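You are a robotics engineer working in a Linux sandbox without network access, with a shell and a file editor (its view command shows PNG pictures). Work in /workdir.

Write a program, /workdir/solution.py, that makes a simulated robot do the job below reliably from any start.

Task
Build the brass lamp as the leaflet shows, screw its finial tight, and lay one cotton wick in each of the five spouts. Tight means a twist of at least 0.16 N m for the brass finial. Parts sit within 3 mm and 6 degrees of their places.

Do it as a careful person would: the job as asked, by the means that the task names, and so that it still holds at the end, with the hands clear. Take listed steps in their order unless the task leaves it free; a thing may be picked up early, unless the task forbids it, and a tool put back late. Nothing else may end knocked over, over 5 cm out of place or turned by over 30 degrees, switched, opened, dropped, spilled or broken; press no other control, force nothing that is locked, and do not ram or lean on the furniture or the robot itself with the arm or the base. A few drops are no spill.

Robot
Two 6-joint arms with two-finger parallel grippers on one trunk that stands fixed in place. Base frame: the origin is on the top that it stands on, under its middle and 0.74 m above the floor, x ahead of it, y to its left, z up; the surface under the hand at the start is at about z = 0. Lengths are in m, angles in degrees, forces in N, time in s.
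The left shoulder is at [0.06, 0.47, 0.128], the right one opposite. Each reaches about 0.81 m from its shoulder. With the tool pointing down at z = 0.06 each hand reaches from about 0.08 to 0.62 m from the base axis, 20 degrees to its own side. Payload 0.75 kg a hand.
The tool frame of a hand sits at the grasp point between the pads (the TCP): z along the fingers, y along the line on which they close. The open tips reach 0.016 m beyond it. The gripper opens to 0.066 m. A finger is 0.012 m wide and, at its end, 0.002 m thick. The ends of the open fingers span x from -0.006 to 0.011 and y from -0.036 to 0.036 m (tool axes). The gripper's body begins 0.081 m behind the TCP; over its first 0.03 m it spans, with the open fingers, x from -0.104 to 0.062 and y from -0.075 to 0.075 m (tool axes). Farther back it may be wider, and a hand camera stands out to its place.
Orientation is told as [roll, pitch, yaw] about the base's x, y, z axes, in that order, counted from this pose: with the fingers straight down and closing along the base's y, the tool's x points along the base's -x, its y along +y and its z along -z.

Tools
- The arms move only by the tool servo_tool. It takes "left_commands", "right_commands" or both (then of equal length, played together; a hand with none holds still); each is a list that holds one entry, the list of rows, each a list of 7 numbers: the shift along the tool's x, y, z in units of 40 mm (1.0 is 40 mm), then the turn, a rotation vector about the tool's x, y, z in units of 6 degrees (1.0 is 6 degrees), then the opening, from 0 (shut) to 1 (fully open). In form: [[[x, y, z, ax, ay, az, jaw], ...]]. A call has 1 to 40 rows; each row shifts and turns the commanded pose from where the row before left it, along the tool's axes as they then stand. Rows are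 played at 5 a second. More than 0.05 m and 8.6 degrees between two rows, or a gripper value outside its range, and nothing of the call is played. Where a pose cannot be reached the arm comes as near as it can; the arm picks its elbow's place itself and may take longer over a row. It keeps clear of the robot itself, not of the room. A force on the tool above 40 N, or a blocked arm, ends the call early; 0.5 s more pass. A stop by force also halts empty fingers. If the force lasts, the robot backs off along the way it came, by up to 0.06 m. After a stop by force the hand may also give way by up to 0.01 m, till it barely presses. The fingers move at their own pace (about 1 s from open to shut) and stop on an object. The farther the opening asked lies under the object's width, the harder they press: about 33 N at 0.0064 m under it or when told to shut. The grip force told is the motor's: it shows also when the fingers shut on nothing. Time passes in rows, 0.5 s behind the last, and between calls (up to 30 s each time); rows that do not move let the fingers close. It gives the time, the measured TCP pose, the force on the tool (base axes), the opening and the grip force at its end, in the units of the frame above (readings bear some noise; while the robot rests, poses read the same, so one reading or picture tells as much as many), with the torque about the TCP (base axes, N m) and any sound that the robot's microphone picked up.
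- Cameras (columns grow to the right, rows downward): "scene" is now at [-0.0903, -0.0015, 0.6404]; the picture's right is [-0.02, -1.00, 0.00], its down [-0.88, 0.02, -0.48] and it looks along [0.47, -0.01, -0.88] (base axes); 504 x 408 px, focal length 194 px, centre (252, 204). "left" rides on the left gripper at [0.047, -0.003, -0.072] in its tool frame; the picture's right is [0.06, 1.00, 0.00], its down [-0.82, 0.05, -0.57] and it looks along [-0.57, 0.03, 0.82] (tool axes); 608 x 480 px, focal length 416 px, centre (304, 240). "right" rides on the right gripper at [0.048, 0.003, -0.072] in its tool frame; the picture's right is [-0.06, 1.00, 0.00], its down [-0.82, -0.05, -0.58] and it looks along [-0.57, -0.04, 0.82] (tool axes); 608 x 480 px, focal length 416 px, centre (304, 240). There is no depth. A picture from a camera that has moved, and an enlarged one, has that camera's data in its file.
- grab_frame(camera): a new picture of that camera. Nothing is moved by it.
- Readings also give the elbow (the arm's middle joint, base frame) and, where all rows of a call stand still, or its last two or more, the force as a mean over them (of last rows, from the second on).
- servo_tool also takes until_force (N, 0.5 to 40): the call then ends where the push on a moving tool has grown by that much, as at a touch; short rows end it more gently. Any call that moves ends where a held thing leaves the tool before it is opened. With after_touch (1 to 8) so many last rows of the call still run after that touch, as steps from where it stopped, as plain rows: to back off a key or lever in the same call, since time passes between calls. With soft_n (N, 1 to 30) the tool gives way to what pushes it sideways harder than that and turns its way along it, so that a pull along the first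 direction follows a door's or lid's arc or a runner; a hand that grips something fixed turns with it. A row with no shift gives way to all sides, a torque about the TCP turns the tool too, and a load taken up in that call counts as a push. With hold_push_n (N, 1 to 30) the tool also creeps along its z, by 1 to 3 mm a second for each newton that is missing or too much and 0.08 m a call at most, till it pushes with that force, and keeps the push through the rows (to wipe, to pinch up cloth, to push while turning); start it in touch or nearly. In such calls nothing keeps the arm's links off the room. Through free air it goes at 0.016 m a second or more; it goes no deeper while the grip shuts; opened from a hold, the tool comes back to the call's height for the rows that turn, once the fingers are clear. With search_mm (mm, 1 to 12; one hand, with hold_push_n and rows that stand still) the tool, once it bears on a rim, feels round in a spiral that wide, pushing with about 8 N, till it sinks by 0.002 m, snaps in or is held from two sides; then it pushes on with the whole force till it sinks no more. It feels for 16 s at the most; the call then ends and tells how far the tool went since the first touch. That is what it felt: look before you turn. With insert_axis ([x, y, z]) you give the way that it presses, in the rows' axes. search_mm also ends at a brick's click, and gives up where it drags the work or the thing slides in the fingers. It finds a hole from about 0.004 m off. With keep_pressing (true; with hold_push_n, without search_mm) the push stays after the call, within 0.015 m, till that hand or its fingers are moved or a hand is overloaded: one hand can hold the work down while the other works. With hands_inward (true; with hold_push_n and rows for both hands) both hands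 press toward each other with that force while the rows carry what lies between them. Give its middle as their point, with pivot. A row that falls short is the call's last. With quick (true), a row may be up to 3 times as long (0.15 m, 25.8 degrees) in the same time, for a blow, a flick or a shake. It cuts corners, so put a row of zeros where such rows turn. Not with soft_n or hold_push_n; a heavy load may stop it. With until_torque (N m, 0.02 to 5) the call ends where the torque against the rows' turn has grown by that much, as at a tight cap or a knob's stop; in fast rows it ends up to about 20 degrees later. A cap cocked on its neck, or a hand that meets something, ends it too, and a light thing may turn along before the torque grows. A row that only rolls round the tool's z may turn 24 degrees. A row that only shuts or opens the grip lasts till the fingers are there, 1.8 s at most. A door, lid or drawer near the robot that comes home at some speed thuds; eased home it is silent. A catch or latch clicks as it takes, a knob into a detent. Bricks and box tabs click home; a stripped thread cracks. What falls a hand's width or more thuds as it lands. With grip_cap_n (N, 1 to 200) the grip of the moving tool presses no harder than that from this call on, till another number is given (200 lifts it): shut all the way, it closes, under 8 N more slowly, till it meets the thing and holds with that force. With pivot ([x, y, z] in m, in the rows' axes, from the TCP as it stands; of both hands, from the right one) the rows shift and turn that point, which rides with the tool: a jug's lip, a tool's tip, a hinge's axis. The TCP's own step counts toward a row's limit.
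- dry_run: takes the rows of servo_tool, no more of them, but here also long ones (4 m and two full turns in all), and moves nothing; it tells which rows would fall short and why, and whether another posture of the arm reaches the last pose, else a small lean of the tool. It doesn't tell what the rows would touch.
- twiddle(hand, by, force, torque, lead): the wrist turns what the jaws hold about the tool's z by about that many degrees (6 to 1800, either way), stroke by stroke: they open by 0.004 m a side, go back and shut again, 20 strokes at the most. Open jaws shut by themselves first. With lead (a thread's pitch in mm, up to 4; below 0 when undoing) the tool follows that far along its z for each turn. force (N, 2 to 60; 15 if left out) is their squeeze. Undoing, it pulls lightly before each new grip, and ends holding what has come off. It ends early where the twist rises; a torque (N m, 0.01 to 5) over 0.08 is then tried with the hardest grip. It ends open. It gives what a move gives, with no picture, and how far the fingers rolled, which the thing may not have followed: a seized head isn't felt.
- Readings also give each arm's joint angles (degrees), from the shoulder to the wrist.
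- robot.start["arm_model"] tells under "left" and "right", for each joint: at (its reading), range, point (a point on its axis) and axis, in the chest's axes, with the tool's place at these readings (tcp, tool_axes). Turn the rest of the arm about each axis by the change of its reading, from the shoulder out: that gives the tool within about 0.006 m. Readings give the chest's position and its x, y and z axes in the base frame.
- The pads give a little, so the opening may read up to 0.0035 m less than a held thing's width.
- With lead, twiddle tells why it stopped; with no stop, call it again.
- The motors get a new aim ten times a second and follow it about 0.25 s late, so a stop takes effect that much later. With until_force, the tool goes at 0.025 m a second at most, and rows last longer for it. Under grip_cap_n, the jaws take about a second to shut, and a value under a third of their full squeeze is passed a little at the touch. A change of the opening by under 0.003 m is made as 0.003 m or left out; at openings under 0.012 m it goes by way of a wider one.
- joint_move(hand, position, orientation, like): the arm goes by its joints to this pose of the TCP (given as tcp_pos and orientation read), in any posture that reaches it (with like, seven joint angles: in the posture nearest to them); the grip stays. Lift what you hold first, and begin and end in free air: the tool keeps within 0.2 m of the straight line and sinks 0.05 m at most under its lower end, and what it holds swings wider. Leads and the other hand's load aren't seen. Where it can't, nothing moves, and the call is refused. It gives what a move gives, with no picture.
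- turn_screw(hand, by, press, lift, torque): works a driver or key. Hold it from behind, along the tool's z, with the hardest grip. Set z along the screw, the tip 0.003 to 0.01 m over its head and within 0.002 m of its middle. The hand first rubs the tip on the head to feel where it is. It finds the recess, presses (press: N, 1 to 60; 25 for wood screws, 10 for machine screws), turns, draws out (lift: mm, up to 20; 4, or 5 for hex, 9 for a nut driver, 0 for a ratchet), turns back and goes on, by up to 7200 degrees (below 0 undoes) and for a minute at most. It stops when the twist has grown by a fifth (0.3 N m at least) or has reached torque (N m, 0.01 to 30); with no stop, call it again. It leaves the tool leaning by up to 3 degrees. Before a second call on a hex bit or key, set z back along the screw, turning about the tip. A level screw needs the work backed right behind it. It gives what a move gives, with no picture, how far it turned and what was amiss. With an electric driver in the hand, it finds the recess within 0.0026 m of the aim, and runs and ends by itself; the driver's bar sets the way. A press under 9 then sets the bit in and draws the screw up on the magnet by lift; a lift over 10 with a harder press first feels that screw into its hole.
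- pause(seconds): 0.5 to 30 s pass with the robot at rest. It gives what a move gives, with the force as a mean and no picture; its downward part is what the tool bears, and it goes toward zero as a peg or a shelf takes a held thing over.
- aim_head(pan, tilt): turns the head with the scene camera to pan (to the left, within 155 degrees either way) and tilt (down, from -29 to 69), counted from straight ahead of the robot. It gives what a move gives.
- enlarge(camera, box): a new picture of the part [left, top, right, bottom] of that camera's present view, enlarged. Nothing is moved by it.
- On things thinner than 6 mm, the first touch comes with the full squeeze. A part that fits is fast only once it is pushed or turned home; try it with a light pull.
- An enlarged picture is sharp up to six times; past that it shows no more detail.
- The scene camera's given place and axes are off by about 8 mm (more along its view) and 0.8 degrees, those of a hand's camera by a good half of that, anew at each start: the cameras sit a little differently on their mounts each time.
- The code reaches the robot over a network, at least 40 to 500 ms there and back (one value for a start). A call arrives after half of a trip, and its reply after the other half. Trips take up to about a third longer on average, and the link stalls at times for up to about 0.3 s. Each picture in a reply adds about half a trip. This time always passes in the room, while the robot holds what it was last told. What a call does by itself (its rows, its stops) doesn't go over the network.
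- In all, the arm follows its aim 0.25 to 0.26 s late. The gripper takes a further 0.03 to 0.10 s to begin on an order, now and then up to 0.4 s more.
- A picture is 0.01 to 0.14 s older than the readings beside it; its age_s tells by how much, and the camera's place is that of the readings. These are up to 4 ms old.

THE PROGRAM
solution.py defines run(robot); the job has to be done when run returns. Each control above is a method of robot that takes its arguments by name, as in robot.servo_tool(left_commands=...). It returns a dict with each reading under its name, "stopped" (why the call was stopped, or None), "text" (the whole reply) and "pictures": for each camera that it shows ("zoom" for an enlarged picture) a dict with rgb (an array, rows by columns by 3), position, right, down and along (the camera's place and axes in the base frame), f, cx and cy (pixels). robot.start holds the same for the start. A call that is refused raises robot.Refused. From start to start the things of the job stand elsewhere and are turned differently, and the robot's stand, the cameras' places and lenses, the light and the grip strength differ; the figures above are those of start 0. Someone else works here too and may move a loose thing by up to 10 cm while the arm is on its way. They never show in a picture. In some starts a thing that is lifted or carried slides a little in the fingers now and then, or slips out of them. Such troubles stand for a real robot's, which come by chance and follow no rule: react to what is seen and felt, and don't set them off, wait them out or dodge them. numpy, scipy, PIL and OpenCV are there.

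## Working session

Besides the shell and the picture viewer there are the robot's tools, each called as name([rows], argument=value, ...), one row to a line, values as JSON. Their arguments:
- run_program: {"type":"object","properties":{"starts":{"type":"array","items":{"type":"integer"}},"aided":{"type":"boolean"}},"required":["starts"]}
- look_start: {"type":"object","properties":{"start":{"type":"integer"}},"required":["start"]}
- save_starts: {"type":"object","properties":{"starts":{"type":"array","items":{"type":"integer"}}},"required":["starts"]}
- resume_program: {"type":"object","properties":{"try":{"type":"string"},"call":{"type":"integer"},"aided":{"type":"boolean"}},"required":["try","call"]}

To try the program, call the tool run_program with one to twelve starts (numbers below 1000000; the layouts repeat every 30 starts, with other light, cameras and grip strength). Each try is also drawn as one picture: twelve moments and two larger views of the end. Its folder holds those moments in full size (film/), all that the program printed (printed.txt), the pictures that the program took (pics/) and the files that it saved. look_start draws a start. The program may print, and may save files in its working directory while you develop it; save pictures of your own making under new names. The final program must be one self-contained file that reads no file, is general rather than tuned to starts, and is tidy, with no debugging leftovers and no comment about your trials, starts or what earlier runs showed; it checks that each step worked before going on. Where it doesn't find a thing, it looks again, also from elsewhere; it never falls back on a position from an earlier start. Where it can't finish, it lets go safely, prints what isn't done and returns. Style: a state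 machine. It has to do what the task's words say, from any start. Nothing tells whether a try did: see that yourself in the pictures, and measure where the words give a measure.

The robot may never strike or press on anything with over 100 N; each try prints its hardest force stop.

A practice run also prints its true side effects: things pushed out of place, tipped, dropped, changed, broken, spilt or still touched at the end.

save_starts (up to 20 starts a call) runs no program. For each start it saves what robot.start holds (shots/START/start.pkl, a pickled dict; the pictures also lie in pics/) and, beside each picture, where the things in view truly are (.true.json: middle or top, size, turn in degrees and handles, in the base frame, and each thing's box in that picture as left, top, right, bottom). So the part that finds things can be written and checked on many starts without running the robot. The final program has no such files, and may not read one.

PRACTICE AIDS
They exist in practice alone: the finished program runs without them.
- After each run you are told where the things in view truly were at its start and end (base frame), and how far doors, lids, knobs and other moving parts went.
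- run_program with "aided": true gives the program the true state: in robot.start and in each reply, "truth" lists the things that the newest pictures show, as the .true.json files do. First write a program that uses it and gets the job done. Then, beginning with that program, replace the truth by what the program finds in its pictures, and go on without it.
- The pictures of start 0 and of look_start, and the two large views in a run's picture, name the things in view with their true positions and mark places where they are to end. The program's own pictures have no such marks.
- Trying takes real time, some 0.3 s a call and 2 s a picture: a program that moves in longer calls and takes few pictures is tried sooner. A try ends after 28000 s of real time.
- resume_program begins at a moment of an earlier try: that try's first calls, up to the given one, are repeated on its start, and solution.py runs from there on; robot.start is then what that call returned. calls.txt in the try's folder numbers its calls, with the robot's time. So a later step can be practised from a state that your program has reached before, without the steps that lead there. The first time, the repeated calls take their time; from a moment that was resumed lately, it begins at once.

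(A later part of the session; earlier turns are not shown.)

```bash
cd /workdir; cat src/i_job.py | head -520
```

```text
# ---------------------------------------------------------------------------- the job

class Estimate:
    """The uncertainty of a level offset or lean that is seen from one side at a time."""

    def __init__(self, doubt, noise):
        self.covariance, self.noise = np.diag([doubt, doubt, 0]) ** 2, noise

    def correction(self, aside, surprise):
        """What to add, when the value along aside was seen to be greater than thought by surprise."""
        gain = self.covariance @ aside / (aside @ self.covariance @ aside + self.noise ** 2)
        self.covariance = self.covariance - np.outer(gain, aside) @ self.covariance
        return gain * surprise

    def age(self):
        self.covariance = self.covariance + np.diag([1, 1, 0]) * (2 * self.noise) ** 2

    def worst(self):
        """The direction in which it is least known, and the doubt that way."""
        values, vectors = np.linalg.eigh(self.covariance)
        return vectors[:, 2] * np.sign(vectors[:, 2] @ heading(1.0)), math.sqrt(values[2])


class Job(Rig):
    """The state machine. Each state does one step, checks it and returns the next state."""
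    PATIENCE, INSPECTIONS, TIME_LIMIT = 7, 5, 2700
    HOVER = 5 * MM
    # Depths under the rod's tip at which a piece is checked on its way down.
    DEPTHS = np.array([6.5, 17.5, 29, 41, 55, 75, 100, 125, 150, 175, 200]) * MM
    # The finial seats after about six turns: it runs freely till the first angle and is home by the second.
    FREE_TURN, FULL_TURN, SHORT_STROKE = 1980 * DEG, 2700 * DEG, 45 * DEG

    def __init__(self, robot):
        super().__init__(robot)
        self.plan = self.placing = self.offset = self.lean = self.missing = None
        self.setbacks = self.detours = self.inspections = 0
        self.stroke, self.turned, self.twists = None, 0.0, []
        self.screwed = self.tight = self.dish_found = self.inspected = False

    def run(self, state):
        while state:
            snap(self, state.__name__)  # dev
            try:
                state = state()
            except (Setback, self.robot.Refused, ValueError) as setback:
                print("Setback:", setback)
                if isinstance(setback, ValueError): print(traceback.format_exc())  # dev
                self.setbacks += 1
                state = self.recover if self.setbacks < self.PATIENCE + 4 else None
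        self.report()

    @property
    def hopeless(self):
        time = max(arm.reply["time"] for arm in self.arms.values())
        return self.setbacks >= self.PATIENCE or time > self.TIME_LIMIT

    def note_progress(self):
        self.setbacks = self.detours = 0
        for arm in self.arms.values():
            arm.shunned.clear()

    def finish(self):
        if self.world:
            self.clear_hands()
        return None

    def report(self):
        world = self.world
        undone = [f"the {shape.name} isn't on the lamp" for shape in SEATS if not (world and world.placed(shape))]
        if not self.tight:
            undone.append("the finial wasn't felt to be tight")
        empty = len(world.empty_seats()) if world and world.placed(DISH) else 5
        if empty or not self.inspected:
            undone.append(f"{empty} of the spouts have no wick in place" if empty else "the wicks aren't checked")
        print("Not done: " + "; ".join(undone) + "." if undone else "The lamp is built.")

    # -------- getting to know the room

    def orient(self):
        """Finds the board and takes the hands out of the head camera's view."""
        self.world = World(self.find_board())
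        for arm in self.arms.values():
            inward = unit(flat(arm.linkage.shoulder - arm.pose.p))
            arm.jump(arm.joints(arm.pose.shifted(0.025 * UP + 0.04 * inward)))
            self.park(arm)
        self.world = World(self.find_board())
        return self.survey

    def survey(self):
        """Finds the foot and all loose parts from the head."""
        world = self.world
        self.clear_hands()
        pictures = [self.look("scene", world.board.at([-0.03, y, BOARD_TOP]), 0.17) for y in (0, 0.18, -0.18)]
        self.find_foot(pictures[0])
        world.loose = [part for part in world.loose if part.in_dish]
        for shapes in ([DISH], [shape for shape in SEATS if shape is not DISH]):
            world.loose += recognise(pictures, [shape for shape in shapes if not world.placed(shape)], world,
                                     world.parts)
        for picture in pictures:
            self.note_wicks(picture)
        wicks = [part.middle for part in world.loose if part.shape is WICK]
        if world.rails is None and wicks:
            world.rails = flat(world.on_board(np.median(wicks, 0)))
        for part in [world.foot] + world.loose:  # dev
            log("  ", part.shape.name, part.middle / MM, angle_between(part.pose.axis, UP) / DEG, part.score)  # dev
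        return self.calibrate_arms

    def find_foot(self, picture):
        world = self.world
        if world.foot:
            screen = np.vstack([moved_balls(part.pose, part.shape.balls()) for part in world.built]
                               or np.zeros((1, 4)))
            prior = spread(np.array([10, 10, 0.3]) * MM, 0.2 * DEG)
            fit = fit_part(FOOT.outline, picture, world.foot.pose, prior, 12 * MM, screen)
            log("foot again", fit.support, fit.count, (fit.pose.p - world.foot.pose.p) / MM)  # dev
            if fit.support > 0.5:
                return world.move_lamp(fit.pose.p)
        found = recognise([picture], [FOOT], world)
        if not found:
            raise Setback("the lamp's foot isn't in sight")
        world.move_lamp(found[0].pose.p)

    def note_wicks(self, picture):
        for wick in find_wicks(picture, self.world):
            if all(norm(wick.middle - part.middle) > 0.008 for part in self.world.loose):
                self.world.loose.append(wick)

    def calibrate_arms(self):
        for arm in self.arms.values():
            if not arm.calibrated:
                self.calibrate(arm)
                self.park(arm)
        self.room = 0.02
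        return self.choose

    def search(self):
        """Looks for the missing part with the hands' cameras, all over the work area."""
        world, shape = self.world, self.missing
        for arm in self.arms.values():
            for x, y in ((0.05, 0.18), (-0.1, 0.2), (-0.16, 0.05), (0.1, 0.03), (0, 0.34)):
                goal = plan_view(world, arm, world.board.at([x, y * arm.side, 0]), (-25, -10), (0.26, 0.32))
                if goal is None:
                    continue
                arm.jaw = FULL_OPENING
                self.travel(arm, goal)
                picture = self.look(arm.name)
                if shape is WICK:
                    self.note_wicks(picture)
                else:
                    world.loose += recognise([picture], [shape], world, world.parts)
                if any(part.shape is shape for part in world.loose):
                    return self.choose
            self.park(arm)
        if world.doubtful:
            print(f"The {shape.name} is nowhere else, so it is taken to be on the rod.")
            world.confirm()
            return self.choose
        self.setbacks += 2
        raise Setback(f"the {shape.name} is nowhere to be seen")

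    # -------- choosing the next step

    def choose(self):
        """Finds the leaflet's next step and plans it."""
        world = self.world
        if self.hopeless:
            return self.finish
        shape = next((shape for shape in SEATS if not world.placed(shape)), WICK)
        parts = sorted((part for part in world.loose if part.shape is shape), key=lambda part: -part.middle[1])
        if shape is WICK:
            if not self.screwed:
                return self.reach_finial
            if not self.dish_found:
                return self.find_dish
            if not world.empty_seats() or not (parts or self.inspected):
                return self.inspect
        if not parts:
            self.missing = shape
            return self.search
        world.doubtful = None
        ways = {WICK: self.wick_ways, FINIAL: self.finial_ways}.get(shape, self.piece_ways)
        for self.plan, self.placing in itertools.chain(ways(*parts), self.clearing_ways(parts[0])):
            if self.plan:
                log("plan", shape.name, self.placing.__name__, self.plan.arm.name, self.plan.cost, "tilt", angle_between(self.plan.grip.axis, -UP) / DEG, "goal", (self.plan.goal.p - world.rod(SEATS.get(shape, 0))) / MM, np.degrees(self.plan.arm.joints(self.plan.start @ self.plan.grip)).round(), np.degrees(self.plan.arm.joints(self.plan.goal @ self.plan.grip)).round())  # dev
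                return self.pick
        raise Setback(f"neither hand can take the {shape.name}")

    def piece_ways(self, part):
        """Straight to the rod, or else first to a place from which that can be done."""
        arms = self.arms.values()
        yield plan_threading(self.world, arms, part), self.thread
        yield plan_standing(self.world, arms, part), self.set_down
        yield plan_laying(self.world, arms, part), self.set_down

    def clearing_ways(self, part):
        """Moves a loose brass part that lies so close that it may be in the fingers' way."""
        world, arms = self.world, self.arms.values()
        surface = part.pose.apply(part.shape.rings().reshape(-1, 3))
        gaps = {other: other.shape.distance(other.pose.inverse().apply(surface)).min()
                for other in world.loose if other is not part and other.shape is not WICK}
        for other in sorted(gaps, key=gaps.get):
            if gaps[other] < 0.04:
                yield plan_standing(world, arms, other), self.set_down
                yield plan_laying(world, arms, other), self.set_down

    def finial_ways(self, part):
        arms = self.arms.values()
        strokes = plan_strokes(self.world, arms, [part])
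        for self.stroke in strokes[:4]:
            yield plan_screwing(self.world, self.stroke, part), self.start_finial
        for stroke in strokes[:1]:
            yield plan_standing(self.world, arms, part, stroke.arm), self.set_down
            yield plan_laying(self.world, arms, part, stroke.arm), self.set_down

    def wick_ways(self, *wicks):
        """A wick that lies amiss goes to the nearest spout; else the spouts are filled from the left."""
        world, arms = self.world, self.arms.values()
        for wick in wicks:
            if wick.in_dish:
                seat = min(world.empty_seats(), key=lambda seat: norm(seat.at(WICK.middle) - wick.middle))
                yield plan_wick(world, arms, wick, seat), self.lay_wick
        wicks = [wick for wick in wicks if not wick.in_dish]
        seat = max(world.empty_seats(),
                   key=lambda seat: norm(seat.at(WICK.middle) - self.arms["right"].linkage.shoulder))
        for wick in wicks:
            yield plan_wick(world, arms, wick, seat), self.lay_wick
        taker = min(arms, key=lambda arm: norm(seat.at(WICK.middle) - arm.linkage.shoulder))
        for wick in wicks:
            yield plan_laying(world, arms, wick, taker), self.set_down

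    # -------- taking and putting

    def pick(self):
        """Has a last look at the part from close by, grips it and lifts it."""
        plan, world = self.plan, self.world
        arm, part, shape = plan.arm, plan.part, plan.part.shape
        part.pose = plan.start
        arm.jaw = min(plan.opening, FULL_OPENING)
        self.travel(arm, arm.joints(backed_off(part.pose @ plan.grip)))
        part.pose = self.look_closely(arm, part)
        grasp = part.pose @ plan.grip
        arm.glide(backed_off(grasp, 0.012), still=1)
        if arm.settle(grasp, np.array([1.6, 1.6, 1.2 if shape is WICK else 1.6]) * MM) > 3.5 * MM:
            arm.shunned.append(arm.q)
            raise Setback(f"the fingers don't get round the {shape.name}")
        arm.set_jaw(0.0, grip_cap_n=shape.squeeze)
        log("closed", arm.width / MM, plan.width / MM, arm.reply[arm.name + "_grip_force"])  # dev
        world.loose.remove(part)
        off_centre = arm.pose.inverse().at(grasp.at(FINGERTIP)) * Y
        arm.held = Part(shape, (arm.pose.inverse() @ part.pose).shifted(-off_centre))
        self.check_grip(arm)
        arm.glide(arm.pose.shifted(0.04 * UP))
        self.check_load(arm)
        return self.placing

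    def look_closely(self, arm, part):
        """The pose of a loose part as this hand's camera finds it."""
        shape = part.shape
        if part.in_dish:
            self.sight_dish(arm, self.look(arm.name), part.middle)
            return part.pose.shifted(arm.bias)
        picture = self.look(arm.name, part.middle, max(shape.radius, shape.height / 2) + 0.015)
        if shape is WICK:
            for wick in find_wicks(picture, self.world):
                log("close look", (wick.middle - part.middle) / MM, angle_between(wick.pose.axis, part.pose.axis) / DEG)  # dev
                axis = wick.pose.axis * np.sign(wick.pose.axis @ part.pose.axis)
                if norm(wick.middle - part.middle) < 0.01 and angle_between(axis, part.pose.axis) < 15 * DEG:
                    return Pose(wick.middle - axis * WICK.height / 2, swing(part.pose.axis, axis) @ part.pose.R)
        else:
            seen = fit_resting(shape, picture, part.pose, self.world, 5 * MM)
            log("close look", seen.score, seen.pose.minus(part.pose)[:3] / MM, seen.pose.minus(part.pose)[3:] / DEG)  # dev
            if seen.score > 0.6:
                return seen.pose
        arm.shunned.append(arm.joints(part.pose @ self.plan.grip))
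        raise Setback(f"the {shape.name} isn't seen where it was")

    def check_grip(self, arm):
        if not 0.8 * self.plan.width - 2.5 * MM < arm.width < self.plan.width + 5 * MM:
            raise Setback(f"the {arm.held.shape.name} isn't in the fingers as it should be")

    def check_load(self, arm):
        """Checks the grip, and sees how a brass part sits in the fingers now."""
        self.check_grip(arm)
        shape, pose = arm.held.shape, arm.load_pose
        if shape is WICK:
            return
        picture = self.look(arm.name, pose.at(shape.middle), max(shape.radius, shape.height / 2) + 0.015)
        fits = [fit_part(shape.outline, picture, pose, spread(search * MM, 2 * search * DEG), 1.5 * search * MM,
                         self.hand_screen(arm)) for search in (2, 6)]
        swung = angle_between(fits[1].pose.axis, pose.axis)
        fit = fits[int(fits[1].support > fits[0].support + 0.08 + 0.3 * swung)]
        twist = fit.pose.minus(pose)  # dev
        log("in hand", "%.2f %.2f" % (fits[0].support, fits[1].support), fit.count, twist[:3] @ arm.pose.R / MM, twist[3:] @ arm.pose.R / DEG, arm.width / MM)  # dev
        keep(picture=picture, shape=shape.name, pose=arm.load_pose, fit=fit.pose, screen=self.hand_screen(arm), kind="load")  # dev
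        if fit.support > 0.35 + 0.3 * angle_between(fit.pose.axis, pose.axis):
            arm.held.pose = arm.pose.inverse() @ fit.pose

    def carry(self, arm, tool):
        self.travel(arm, arm.joints(tool), 0.03)
        self.check_load(arm)

    def let_go(self, arm):
        shape = arm.held.shape
        arm.set_jaw(min(max(self.plan.width, arm.width) + shape.play, FULL_OPENING), 2)
        arm.held = None
        self.draw_back(arm, shape.withdrawal)

    def draw_back(self, arm, distance):
        """Draws the fingers back by that distance, or as far as the arm can."""
        path = arm.joints(backed_off(arm.pose, distance * np.linspace(0.1, 1, 10)[:, None]))
        path = path[np.cumprod(arm.linkage.allows(path)) > 0]
        if len(path):
            arm.follow(arm.timed(path, 0.015))

    def set_down(self):
        """Puts the held part on the board."""
        plan, world, arm = self.plan, self.world, self.plan.arm
        shape = arm.held.shape
        self.carry(arm, (plan.goal @ plan.grip).shifted(0.04 * UP))
        now = arm.load_pose
        goal = Pose(plan.goal.p, swing(now.axis, plan.goal.axis) @ now.R)
        tool = goal @ arm.held.pose.inverse()
        arm.glide(tool.shifted(0.006 * UP), still=1)
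        arm.glide(tool.shifted(-1.5 * MM * UP), 0.003, still=1, touching=True)
        self.let_go(arm)
        world.loose.append(Part(shape, goal))
        self.detours += 1
        if self.detours > 3:
            raise Setback(f"the {shape.name} is still awkward to take")
        return self.choose

    # -------- lining up with the rod

    def over_rod(self, arm, height, aside=0.0):
        """The tool's pose that has the held part upright on the rod's line, its foot at that height."""
        now = arm.load_pose
        if angle_between(now.axis, UP) > 30 * DEG:
            raise Setback(f"the {arm.held.shape.name} has swung in the fingers")
        place = Pose(self.world.rod(height) + arm.bias + aside, swing(now.axis, UP) @ now.R)
        return place @ arm.held.pose.inverse()

    def hover(self, arm, height, tolerance=0.7 * MM):
        tolerances = np.array([tolerance, tolerance, 3 * MM])
        if arm.settle(self.over_rod(arm, height), tolerances, arm.held.pose.p, tries=5) > 7 * MM:
            raise Setback(f"the {arm.held.shape.name} doesn't get over the rod")

    def take_watch(self, arm, tools, wanted):
        """Moves the other hand to where it sees the held part and the rod's tip."""
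        watcher, held = self.other(arm), arm.held
        balls = [arm_balls(arm, arm.joints(tool), min(arm.width + held.shape.play, FULL_OPENING), held)
                 for tool in [arm.pose] + tools]
        slopes = (8, 16) if self.world.placed(DISH) else (-7, 0) if held.shape is DISH else (-7, 0, 8)
        goal = plan_watching(self.world, watcher, slopes, arm.load_pose.apply(held.shape.rings(12).reshape(-1, 3)),
                             np.vstack(balls), self.hand_screen(arm), wanted)
        watcher.jaw = FULL_OPENING
        self.travel(watcher, goal)

    def sight_load(self, arm, watcher):
        """Corrects the rod's place and the held part's lean by one camera's view of both."""
        world, shape = self.world, arm.held.shape
        lowest = max(ROD_TOP - 0.035, SEATS[shape] + (13 if shape is SLEEVE else 1) * MM)
        highest = arm.load_pose.p[2] + min(shape.height, 0.045)
        picture = self.look(watcher.name, world.rod((lowest + highest) / 2),
                            max((highest - lowest) / 2, shape.radius * 0.9) + 0.008)
        pose, rod, screen = arm.load_pose, world.rod(0) + watcher.bias, self.hand_screen(*{arm, watcher})
        fit = fit_part(shape.outline, picture, pose.shifted(watcher.bias - arm.bias), spread(2.5 * MM, 4 * DEG),
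                       5 * MM, screen)
        eye = fit.pose.inverse().at(picture.pose.p)
        covered = shape.radius * max(eye[2] - ROD_TOP + fit.pose.p[2], 0) / norm(eye[:2])
        aside, offset, strength = rod_offset(
            picture, rod, (lowest, min(ROD_TOP - 2 * MM, fit.pose.p[2] - covered - MM)), 5 * MM, screen)
        miss = (fit.pose.p - rod) @ aside - offset
        log("  sight", watcher.name, "sup %.2f n %d" % (fit.support, fit.count), "rod %.2f %.3f" % (offset / MM, strength), "miss %.2f (model %.2f) lean %.1f (%.1f)" % (miss / MM, (pose.p - world.rod(0) - arm.bias) @ aside / MM, fit.pose.axis @ aside / DEG, pose.axis @ aside / DEG), "dz %.1f" % ((fit.pose.p - pose.p)[2] / MM), aside[:2])  # dev
        keep(picture=picture, shape=shape.name, pose=pose, fit=fit.pose, rod=rod, screen=screen, kind="sight")  # dev
        if fit.support < 0.3 or fit.count < 20 or strength < 0.05:
            if watcher is not arm:
                watcher.shunned.append(watcher.q)
            return
        arm.bias = arm.bias - self.offset.correction(aside, miss - (pose.p - world.rod(0) - arm.bias) @ aside)
        if watcher is not arm:
            watcher.bias = watcher.bias + offset * aside
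            axis = pose.axis + self.lean.correction(aside, (fit.pose.axis - pose.axis) @ aside)
            arm.held.pose = arm.pose.inverse() @ Pose(pose.p, swing(pose.axis, axis) @ pose.R)

    def present(self, arm):
        goal = self.plan.goal @ self.plan.grip
        self.carry(arm, goal.shifted((ROD_TOP + 0.02 - self.plan.goal.p[2]) * UP + arm.bias))

    def line_up(self, arm, later):
        """Holds the part just over the rod, lined up from two sides; later are tool poses to keep free."""
        self.offset, self.lean = Estimate(3 * MM, 0.25 * MM), Estimate(2 * DEG, 0.4 * DEG)
        self.hover(arm, ROD_TOP + 0.011, tolerance=2 * MM)
        if arm.held.shape is not DISH and norm(flat(arm.calibration.camera(arm.q).p - arm.load_pose.p)) > 0.022:
            self.sight_load(arm, arm)
        for _ in range(4):
            direction, doubt = self.offset.worst()
            if doubt < 0.75 * MM:
                break
            self.take_watch(arm, later, direction * (np.trace(self.offset.covariance) < 1.9 * doubt ** 2))
            self.sight_load(arm, self.other(arm))
        if self.offset.worst()[1] > 2.5 * MM:
            raise Setback(f"the {arm.held.shape.name} and the rod aren't seen well enough")
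        log("aligned", arm.bias / MM, self.offset.worst(), "lean", arm.load_pose.axis[:2] / DEG)  # dev
        self.hover(arm, ROD_TOP + self.HOVER)

    def wiggle(self, arm):
        """Presses the caught part down lightly and tugs it to one side after another; tells if it gave."""
        caught = arm.load_pose.p[2]
        sides = self.random.uniform(0, 2 * math.pi) + 0.8 * math.pi * np.repeat(np.arange(5), 2)
        tugs = np.vstack([2.5 * MM * heading(sides), np.zeros(3)])
        arm.follow(arm.joints(self.over_rod(arm, caught - 4.5 * MM, tugs)), still=1, touching=True)
        log("  wiggled", (arm.load_pose.p - self.world.rod(ROD_TOP) - arm.bias) / MM, "from %.1f" % ((caught - ROD_TOP) / MM))  # dev
        if caught > ROD_TOP - 4 * MM:
            self.check_load(arm)
        return arm.load_pose.p[2] < caught - 2 * MM

    def lift_to(self, arm, height):
        arm.glide(arm.pose.shifted(max(height - arm.load_pose.p[2], MM) * UP), 0.005, touching=True)
        self.check_grip(arm)

    # -------- the pieces on the rod

    def feel_down(self, arm, lowest):
        """Lowers the piece step by step, and tells whether it has got far enough to be let go."""
        catches = 0
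        while arm.load_pose.p[2] > lowest + 4 * MM:
            depth = self.DEPTHS[self.DEPTHS > ROD_TOP - arm.load_pose.p[2] + 3 * MM][0]
            height = max(lowest, ROD_TOP - depth)
            arm.glide(self.over_rod(arm, height), 0.003 if depth < 0.05 else 0.006, still=1, touching=True)
            self.check_grip(arm)
            log("  down to %.1f" % ((height - ROD_TOP) / MM), (arm.load_pose.p - self.world.rod(height) - arm.bias) / MM, arm.reply[arm.name + "_contact_force"])  # dev
            if arm.load_pose.p[2] < max(height + 3 * MM, lowest + 4 * MM) or self.wiggle(arm):
                continue
            caught, catches = arm.load_pose.p[2], catches + 1
            if catches == 3:
                return caught < ROD_TOP - THREAD_LENGTH - 4 * MM
            if caught > ROD_TOP - 4 * MM:
                self.offset.age()
                self.sight_load(arm, self.other(arm))
                self.lift_to(arm, caught + self.HOVER)
                self.hover(arm, caught + self.HOVER)
            else:
                self.lift_to(arm, caught + self.HOVER)
        return True

    def thread(self):
        """Lowers the held piece over the rod to its seat."""
        plan, world, arm = self.plan, self.world, self.plan.arm
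        shape, low = arm.held.shape, plan.goal @ plan.grip
        self.present(arm)
        for _ in range(3):
            self.line_up(arm, [low, backed_off(low)])
            if self.feel_down(arm, plan.goal.p[2]):
                break
            self.lift_to(arm, ROD_TOP + 0.012)
            self.check_load(arm)
        else:
            raise Setback(f"the {shape.name} doesn't go down the rod")
        axes = swing(arm.load_pose.axis, UP) @ arm.load_pose.R
        world.doubtful = Part(shape, Pose(world.rod(SEATS[shape]), axes))
        self.let_go(arm)
        return self.choose if self.confirm_seated(arm) else self.check_rod

    def confirm_seated(self, arm):
        """Counts the doubtful part as built in if this hand's camera sees it on its seat."""
        world, part = self.world, self.world.doubtful
        pose = part.pose.shifted(arm.bias)
        picture = self.look(arm.name, part.middle, max(part.shape.radius, part.shape.height / 2) + 0.02)
        fit = fit_part(part.shape.stacked_outline, picture, pose, spread(np.array([1.5, 1.5, 3]) * MM, 1 * DEG),
                       4 * MM, self.hand_screen(arm))
        log("seated", fit.support, fit.count, (fit.pose.p - pose.p) / MM)  # dev
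        keep(picture=picture, shape=part.shape.name, pose=part.pose, fit=fit.pose, screen=self.hand_screen(arm), kind="seated")  # dev
        if fit.support < 0.36 or fit.count < 20 or norm(fit.pose.p - pose.p) > 6 * MM:
            return False
        world.confirm()
        self.note_progress()
        return True

    def check_rod(self):
        """Looks from the side at whether the doubtful part sits on the rod."""
        world = self.world
        for arm in sorted(self.arms.values(), key=lambda arm: arm is self.plan.arm):
            goal = plan_view(world, arm, world.doubtful.middle, (15, 25, 35), (0.18, 0.23))
            if goal is not None:
                self.park(self.other(arm))
                arm.jaw = FULL_OPENING
                self.travel(arm, goal)
                if self.confirm_seated(arm):
                    break
        return self.survey

    # -------- the finial

    def about_rod(self, arm, tool, angles):
        centre = Pose(self.world.rod(0) + arm.bias, np.eye(3))
        return centre @ Pose.upright(np.zeros(3), angles) @ centre.inverse() @ tool

    @staticmethod
    def swung(arm, tool):
        """How far the hand is turned about the vertical from that tool pose."""
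        return wrap(math.atan2(*arm.pose.R[1::-1, 1]) - math.atan2(*tool.R[1::-1, 1]))

    def swing_round(self, arm, tool, end, step=None, **options):
        """Swings the hand about the rod, till it is that angle from the given tool pose."""
        start = self.swung(arm, tool)
        count = math.ceil(abs(end - start) / (step or self.stroke.step) + 1)
        pace = np.minimum(np.minimum(np.arange(count) + 0.5, count - np.arange(count) - 0.5), 1)
        angles = start + (end - start) * np.cumsum(pace) / pace.sum()
        arm.follow(arm.joints(self.about_rod(arm, tool, angles)), quick=True, **options)

    def tell(self, arm, text):  # dev
        log("  ", text, ((arm.load_pose.p if arm.held else arm.pose.at(FINGERTIP)) - self.world.rod(ROD_TOP) - arm.bias) / MM, arm.reply[arm.name + "_contact_force"], arm.reply[arm.name + "_moment"], "w %.1f" % (arm.width / MM), true_of(arm.reply, "finial"), true_of(arm.reply, "foot"))  # dev
  # dev
    def take_thread(self, arm):
        """Presses the finial on the rod, turns it on and tells whether it then resists a light pull."""
        arm.glide(self.over_rod(arm, THREAD_START - 2 * MM), 0.003, still=1, touching=True)
        self.tell(arm, "pressed")  # dev
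        for _ in range(2):
            if arm.load_pose.p[2] > THREAD_START + 2.5 * MM:
                self.wiggle(arm)
```

```bash
cd /workdir; sed -n 520,800p src/i_job.py; cat src/h_rig.py
```

```text
                self.wiggle(arm)
        pressed = self.over_rod(arm, arm.load_pose.p[2] - 2.5 * MM)
        self.swing_round(arm, pressed, -self.stroke.half, touching=True)
        self.tell(arm, "turned on")  # dev
        seated = arm.pose
        arm.glide(seated.shifted(5 * MM * UP), 0.002, still=1, touching=True)
        self.tell(arm, "pulled")  # dev
        self.check_grip(arm)
        if arm.pose.p[2] < seated.p[2] + 2 * MM and arm.load_pose.p[2] < ROD_TOP - 1.5 * MM:
            arm.glide(seated, 0.003, touching=True)
            return True
        self.lift_to(arm, ROD_TOP + 0.012)
        self.swing_round(arm, pressed.shifted((arm.pose.p - pressed.p) * UP), 0, still=1)
        self.check_load(arm)
        return False

    def start_finial(self):
        """Sets the finial on the rod's tip and turns it till the thread holds it."""
        world, arm, half = self.world, self.plan.arm, self.stroke.half
        sweep = self.about_rod(arm, self.plan.goal @ self.plan.grip, np.linspace(-half, half, 9))
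        self.present(arm)
        for _ in range(4):
            self.line_up(arm, [sweep[k] for k in range(9)])
            if self.take_thread(arm):
                break
        else:
            raise Setback("the finial doesn't take the thread")
        world.built.append(Part(FINIAL, Pose.upright(world.rod(THREAD_START))))
        arm.held, self.turned = None, half
        arm.set_jaw(2 * FINIAL.radius + FINIAL.play, 2)
        self.note_progress()
        return self.screw

    def reach_finial(self):
        """Brings an open hand round the finial that sits on the rod."""
        world, finial = self.world, self.world.placed(FINIAL)
        for self.stroke in plan_strokes(world, self.arms.values(), [finial]):
            arm = self.stroke.arm
            self.park(self.other(arm))
            arm.jaw, self.twists = FULL_OPENING, []
            self.travel(arm, arm.joints(self.stroke.tool(finial.pose.p + arm.bias)), 0.02)
            self.sight_finial(arm)
            arm.set_jaw(2 * FINIAL.radius + FINIAL.play)
            return self.screw
        raise Setback("neither hand can turn the finial")

    def sight_finial(self, arm):
        """Follows the lamp, which may creep while the finial is turned, by this hand's view of it."""
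        world, finial = self.world, self.world.placed(FINIAL)
        picture = self.look(arm.name, finial.middle + arm.bias, 0.04)
        pose = finial.pose.shifted(arm.bias)
        fit = fit_part(FINIAL.stacked_outline, picture, pose, spread(np.array([2, 2, 0.7]) * MM, 0.3 * DEG),
                       4 * MM, self.hand_screen(arm))
        log("  finial seen", fit.support, fit.count, (fit.pose.p - pose.p) / MM, "z %.1f" % (finial.pose.p[2] / MM), world.rod(0) / MM)  # dev
        keep(picture=picture, shape=FINIAL.name, pose=pose, fit=fit.pose, screen=self.hand_screen(arm), kind="finial")  # dev
        if fit.support > 0.35:
            world.move_lamp(world.foot.pose.p + 0.6 * (fit.pose.p - pose.p))

    def twist_has_risen(self):
        """Whether the last short strokes met clearly more twist than the free ones before them."""
        excess = np.array(self.twists[:1:-1]) - np.median(self.twists[:3])
        return np.sum(excess * np.cumprod(excess > 0.05)) > 0.25

    def screw(self):
        """One stroke: the open fingers swing back, shut on the finial and turn it on.

        Near the seat the strokes are short and alike, so that a rise in their twist stands out.
        """
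        world, stroke = self.world, self.stroke
        arm, finial = stroke.arm, world.placed(FINIAL)
        near = self.turned > self.FREE_TURN - self.SHORT_STROKE
        half = min(stroke.half, (self.SHORT_STROKE if near else self.FREE_TURN - self.turned) / 2)
        self.sight_finial(arm)
        tool = stroke.tool(finial.pose.p + arm.bias)
        self.swing_round(arm, tool, half, still=1)
        arm.set_jaw(0.0)
        self.tell(arm, "closed")  # dev
        if abs(arm.width - 2 * FINIAL.radius) > 4 * MM:
            raise Setback("the finial isn't between the fingers")
        try:
            self.swing_round(arm, tool, -half, 10 * DEG if near else None, touching=True)
        finally:
            self.turned += half - self.swung(arm, tool)
        self.tell(arm, "turned %.0f" % (self.turned / DEG))  # dev
        if near:
            self.twists.append(arm.reply[arm.name + "_moment"][2])
            self.tight = self.twist_has_risen()
        height = THREAD_START - PITCH * self.turned / (2 * math.pi)
        finial.pose = Pose.upright(world.rod(max(height, SEATS[FINIAL])))
        self.screwed = self.tight or self.turned > self.FULL_TURN
        arm.set_jaw(FULL_OPENING if self.screwed else 2 * FINIAL.radius + FINIAL.play, 2)
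        if not self.screwed:
            return self.screw
        log("twists", self.twists, self.tight)  # dev
        self.draw_back(arm, 0.06)
        self.note_progress()
        return self.choose

    # -------- the wicks

    def find_dish(self):
        """Finds from the head where the lamp stands now and how the dish is turned on it."""
        world, dish = self.world, self.world.placed(DISH)
        self.clear_hands()
        self.find_foot(self.look("scene", world.foot.middle, 0.12))
        picture = self.look("scene", dish.middle + 0.015 * UP, 0.085)
        prior = spread(np.array([3, 3, 2]) * MM, np.array([0.7, 0.7, 5]) * DEG)
        fits = [fit_part(DISH.outline, picture, dish.pose @ Pose.upright(np.zeros(3), yaw * DEG), prior, 4 * MM,
                         self.finial_screen()) for yaw in range(-36, 36, 6)]
        fit = max(fits, key=lambda fit: fit.support)
        log("dish from the head", np.array([f.support for f in fits]), fit.pose.minus(dish.pose)[:3] / MM, fit.pose.minus(dish.pose)[3:] / DEG)  # dev
        keep(picture=picture, shape=DISH.name, pose=dish.pose, fit=fit.pose, kind="headdish")  # dev
        if fit.support < 0.35:
            raise Setback("the dish isn't seen well enough")
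        dish.pose = Pose(dish.pose.p, swing(fit.pose.axis, UP) @ fit.pose.R)
        self.dish_found = True
        return self.choose

    def finial_screen(self):
        return moved_balls(self.world.placed(FINIAL).pose, FINIAL.balls())

    def fit_dish(self, arm, picture, shift, yaw):
        """The dish in a hand's picture, thought to be that near its expected place and turn."""
        pose = self.world.placed(DISH).pose.shifted(arm.bias)
        prior = spread(shift * np.array([1, 1, 0.6]), np.array([0.4 * DEG, 0.4 * DEG, yaw]))
        screen = np.vstack([self.hand_screen(arm), self.finial_screen()])
        fit = fit_part(DISH.bowl_outline, picture, pose, prior, 2 * shift, screen)
        log("dish", fit.support, fit.count, fit.pose.minus(pose)[:3] / MM, fit.pose.minus(pose)[3:] / DEG, arm.bias / MM)  # dev
        keep(picture=picture, shape=DISH.name, pose=pose, fit=fit.pose, screen=screen, kind="dish", wick=arm.held and arm.load_pose)  # dev
        return fit

    def sight_dish(self, arm, picture, point):
        """Corrects where this arm finds a point of the dish by its camera's view of the rim."""
        fit = self.fit_dish(arm, picture, 1.5 * MM, 1 * DEG)
        shift = (fit.pose @ self.world.placed(DISH).pose.inverse()).at(point) - point - arm.bias
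        if fit.support > 0.4 and fit.count > 12 and norm(shift) < 6 * MM:
            arm.bias = arm.bias + shift

    def lay_wick(self):
        """Lines the held wick up with its spout and lets it go just above it."""
        plan, world, arm = self.plan, self.world, self.plan.arm
        self.carry(arm, (plan.goal @ plan.grip).shifted(0.04 * UP + arm.bias))
        picture = self.look(arm.name)
        self.sight_dish(arm, picture, plan.goal.at(WICK.middle))
        fit = fit_held_wick(picture, arm.load_pose, self.finial_screen())
        log("held wick", fit.support, fit.count, (fit.pose.p - arm.load_pose.p) @ fit.pose.R / MM)  # dev
        if fit.support > 0.5 and fit.count > 4:
            arm.held.pose = arm.pose.inverse() @ fit.pose
        tool = plan.goal.shifted(arm.bias) @ arm.held.pose.inverse()
        arm.settle(tool.shifted(8 * MM * UP), 2 * MM, tries=3)
        arm.settle(tool, np.array([0.9, 0.9, 1.2]) * MM)
        self.check_grip(arm)
        self.look(arm.name)  # dev
        world.built.append(Part(WICK, plan.goal))
        self.inspected = False
        self.let_go(arm)
        self.note_progress()
        return self.choose

    def view_wicks(self):
        """The wicks in the dish as a hand sees them from above, trying the other hand if some are missing."""
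        world, dish = self.world, self.world.placed(DISH)
        views = [(arm, plan_view(world, arm, dish.middle, (-40, -35, -30), (0.25, 0.27), 0.0))
                 for arm in self.arms.values()]
        best = None
        for arm, goal in sorted((view for view in views if view[1] is not None),
                                key=lambda view: posture_cost(*view)):
            self.park(self.other(arm))
            arm.jaw = FULL_OPENING
            self.travel(arm, goal)
            picture = self.look(arm.name, dish.middle + arm.bias, 0.085)
            fit = self.fit_dish(arm, picture, 4 * MM, 3 * DEG)
            if fit.support > 0.4:
                wicks = [Part(WICK, dish.pose @ pose) for pose in wicks_in_dish(picture, fit.pose)]
                best = max(wicks, best or [], key=len)
                if len(best) >= 5:
                    break
        if best is None:
            raise Setback("the dish isn't seen from above")
        return best

    def inspect(self):
        """Checks that each wick lies in its spout; those that don't count as loose again."""
        world = self.world
        self.inspections += 1
        wicks, seats = self.view_wicks(), world.placed(DISH).pose @ WICK_SEATS
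        world.built = [part for part in world.built if part.shape is not WICK]
        world.loose = [part for part in world.loose if not part.in_dish]
        for wick in wicks:
            seat = seats[np.argmin(norm(seats.at(WICK.middle) - wick.middle))]
            log("  wick off", (wick.middle - seat.at(WICK.middle)) @ seat.R / MM, angle_between(wick.pose.axis, seat.axis) / DEG)  # dev
            fits = (norm(wick.middle - seat.at(WICK.middle)) < 2.25 * MM
                    and angle_between(wick.pose.axis, seat.axis) < 4.5 * DEG)
            (world.built if fits else world.loose).append(wick)
        self.inspected = True
        if not world.empty_seats() or self.inspections >= self.INSPECTIONS:
            return self.finish
        return self.choose if len(wicks) >= 5 else self.survey

    # -------- setbacks

    def recover(self):
        """Gets the hands empty and clear, and starts again from a new look."""
        world = self.world
        self.dish_found = self.inspected = False
        for arm in self.arms.values():
            arm.read(self.robot.pause(seconds=0.5))
            if arm.held and arm.width < 1.5 * MM:
                self.note_loss(arm)
            arm.regain_track()
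            if arm.held:
                return self.put_back if self.setbacks < self.PATIENCE + 2 else self.lower_load
            if arm.jaw == 0:
                arm.set_jaw(min(arm.width + 0.014, FULL_OPENING), 2)
            if world and world.gaps(arm_balls(arm, arm.q, arm.width)).min() < 0.015:
                self.draw_back(arm, 0.04)
        if self.hopeless:
            return self.finish
        if not world:
            return self.orient
        world.loose = [part for part in world.loose if not part.in_dish]
        return self.check_rod if world.doubtful else self.survey

    def on_rod_line(self, arm):
        return norm(flat(arm.load_pose.p - self.world.rod(0))) < 0.015

    def note_loss(self, arm):
        """The held part has slipped out; over the rod it may have slid down it."""
        shape = arm.held.shape
        if self.on_rod_line(arm) and shape is not WICK:
            axes = swing(arm.load_pose.axis, UP) @ arm.load_pose.R
            height = THREAD_START if shape is FINIAL else SEATS[shape]
            self.world.doubtful = Part(shape, Pose(self.world.rod(height), axes))
        arm.held = None

    def put_back(self):
        """Takes the held part off the rod and back to where it came from."""
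        plan, world, arm = self.plan, self.world, self.plan.arm
        if self.on_rod_line(arm) and arm.load_pose.p[2] < ROD_TOP + 0.015:
            arm.glide(arm.pose.shifted((ROD_TOP + 0.02 - arm.load_pose.p[2]) * UP), 0.006, touching=True)
        arm.shunned.append(arm.joints(plan.goal @ plan.grip))
        tool = plan.part.pose @ plan.grip
        if norm(arm.pose.p - tool.p) > 0.05:
            self.travel(arm, arm.joints(tool.shifted(0.04 * UP)), 0.03)
        sunk = -world.ground_distance((tool @ arm.held.pose).apply(arm.held.shape.rings().reshape(-1, 3))).min()
        arm.glide(tool.shifted(max(sunk, 0) * UP), 0.005, touching=True)
        self.let_go(arm)
        return self.recover

    def lower_load(self):
        """As a last resort, lowers the held part till something is about to touch, and lets it go."""
        arm = self.plan.arm
        path = arm.joints(arm.pose.shifted(-np.outer(np.arange(0.003, 0.4, 0.003), UP)))
        path = path[np.cumprod(arm.linkage.allows(path)) > 0]
        if len(path):
            gaps = self.world.gaps(arm_balls(arm, path, arm.width, arm.held)).min((0, 2))
            path = path[np.cumprod(gaps > -arm.held.shape.radius / 4) > 0]
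        if len(path):
            arm.follow(arm.timed(path, 0.008), touching=True)
        self.let_go(arm)
        return self.recover


def run(robot):
    job = Job(robot)
    job.run(job.orient)
# ---------------------------------------------------------------------------- the robot

class Rig:
    """The two arms and three cameras, and the moves and looks that the steps share."""

    def __init__(self, robot):
        self.robot = robot
        self.arms = {name: Arm(robot, name) for name in ("left", "right")}
        self.lenses = {name: Picture(data) for name, data in robot.start["pictures"].items()}
        self.head = self.world = None
        self.room, self.random = 0.035, np.random.default_rng(0)

    def other(self, arm):
        return self.arms["left" if arm.name == "right" else "right"]

    def look(self, camera, target=None, half=0.0):
        """A new picture; with a target, enlarged to show that far round it."""
        arm = self.arms.get(camera)
        if target is None:
            picture = Picture(self.robot.grab_frame(camera=camera)["pictures"][camera])
        else:
            lens = self.lenses[camera]
            lens.pose = arm.calibration.camera(arm.q) if arm else self.head
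            reach = lens.size * np.clip(half * lens.scale(target) / lens.size[1], 1 / 12, 0.5)
            middle = np.clip(lens.project(target), reach, lens.size - reach)
            box = np.rint([*(middle - reach), *(middle + reach)]).astype(int).tolist()
            picture = Picture(self.robot.enlarge(camera=camera, box=box)["pictures"]["zoom"])
        if arm:
            arm.q = arm.linkage.inverse(picture.told @ arm.calibration.told_mount.inverse())
            picture.pose = arm.calibration.camera(arm.q)
        elif self.head:
            picture.pose = self.head
        return picture

    def travel(self, arm, goal, speed=0.04):
        """Takes the arm to these joint angles, moving the other one away if it is in the way."""
        if not arm.linkage.allows(goal, 0):
            raise Setback(f"the {arm.name} arm can't reach there")
        arm.regain_track()
        if np.abs(goal - arm.q).max() < 0.5 * DEG:
            return
        other = self.other(arm)
        for room in (self.room, self.room / 2, self.room / 4):
            for make_way in (False, True):
                others = arm_balls(other, other.q, other.width, other.held)
                blocked = ball_gaps(arm_balls(arm, goal, arm.jaw, arm.held), others).min() < 0.01
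                if (make_way or blocked) and not other.held and not arm.parking:
                    self.park(other)
                    others = arm_balls(other, other.q, other.width)
                route = plan_route(self.world, arm, goal, others, room, self.random)
                if route is not None:
                    arm.follow(arm.timed(route, speed), still=1)
                    miss = arm.pose.minus(arm.calibration.tool(goal))
                    arm.tracked = norm(miss[:3]) < 0.02 and norm(miss[3:]) < 5 * DEG
                    if not arm.tracked:
                        raise Setback(f"the {arm.name} arm didn't arrive")
                    return
        arm.shunned.append(goal)
        raise Setback(f"the {arm.name} arm finds no free way")

    def park(self, arm):
        """Puts the hand high up on its own side, out of the head camera's view of the board."""
        arm.parking = True
        try:
            self.travel(arm, np.radians([-10 * arm.side, -20, 100, 0, 80, 0]))
        finally:
            arm.parking = False

    def clear_hands(self):
        for arm in self.arms.values():
            self.park(arm)

    def find_board(self):
        for tilt in (None, 60, 69, 50):
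            if tilt:
                self.robot.aim_head(pan=0, tilt=tilt)
            self.head = None
            picture = self.look("scene")
            board = find_board(picture)
            if board:
                board = self.world.board if self.world and self.world.foot else board
                fit = sight_board(picture, board, (0.01, 1 * DEG), (12, 6, 3, 2))
                log("board", board.p, fit.support)  # dev
                if fit.support > 0.4:
                    self.head = corrected_camera(picture, fit)
                    return board
        raise Setback("the work board isn't in sight")

    def calibrate(self, arm):
        """Finds where the hand and its camera truly are, from the fingers and the board's edges."""
        calibration = arm.calibration = Calibration(arm.linkage, arm.calibration.told_mount)
        views = []

        def sight(q, picture, sure):
            picture.pose = calibration.camera(q)
            fit = sight_board(picture, self.world.board, *(
                ((0.004, 1 * DEG), (15, 6, 3)) if sure else ((0.012, 3 * DEG), (60, 25, 8, 4, 3))))
            if fit.support * fit.count > 15:
                calibration.add_board(q, picture, fit)

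        for goal in plan_calibration(self.world, arm, self.random):
            try:
                self.travel(arm, goal)
            except Setback as setback:
                log("calibration view skipped", setback)  # dev
                continue
            picture = self.look(arm.name)
            picture.pose = calibration.mount
            eye = Pose(picture.pose.p, np.eye(3))
            fit = fit_outline(lambda picture, pose: finger_outline(picture, pose @ eye.inverse(), arm.width),
                              [picture], eye, spread(0.006, 0.8 * DEG), (40, 20, 8, 4, 3), trust=4)
            if fit.support > 0.4:
                calibration.add_fingers(picture, fit)
                calibration.solve()
            views.append((arm.q, picture))
            sight(*views[-1], len(calibration.sightings) > 3)
            calibration.solve()
            log("cal", len(views), fit.support, np.degrees(calibration.offsets))  # dev
        for _ in range(2):
            calibration.sightings = []
            for view in views:
                sight(*view, True)
            misfits = calibration.solve()
        log("calibrated", arm.name, misfits, np.degrees(calibration.offsets), calibration.values[6:9] / MM, np.degrees(calibration.values[9:12]), calibration.values[12:15] / MM)  # dev
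        if (np.sum(misfits < 6) < 5 or not calibration.finger_sightings
                or np.abs(calibration.values / calibration.DOUBT).max() > 5):
            calibration.set(np.zeros(18))
            raise Setback(f"the {arm.name} arm's views of the board don't agree")
        arm.calibrated = True

    def hand_screen(self, *arms):
        """The hands as balls that may hide things from a camera, less the camera's own housing."""
        return np.vstack([moved_balls(arm.pose, hand_balls(arm.width)) for arm in arms])
```

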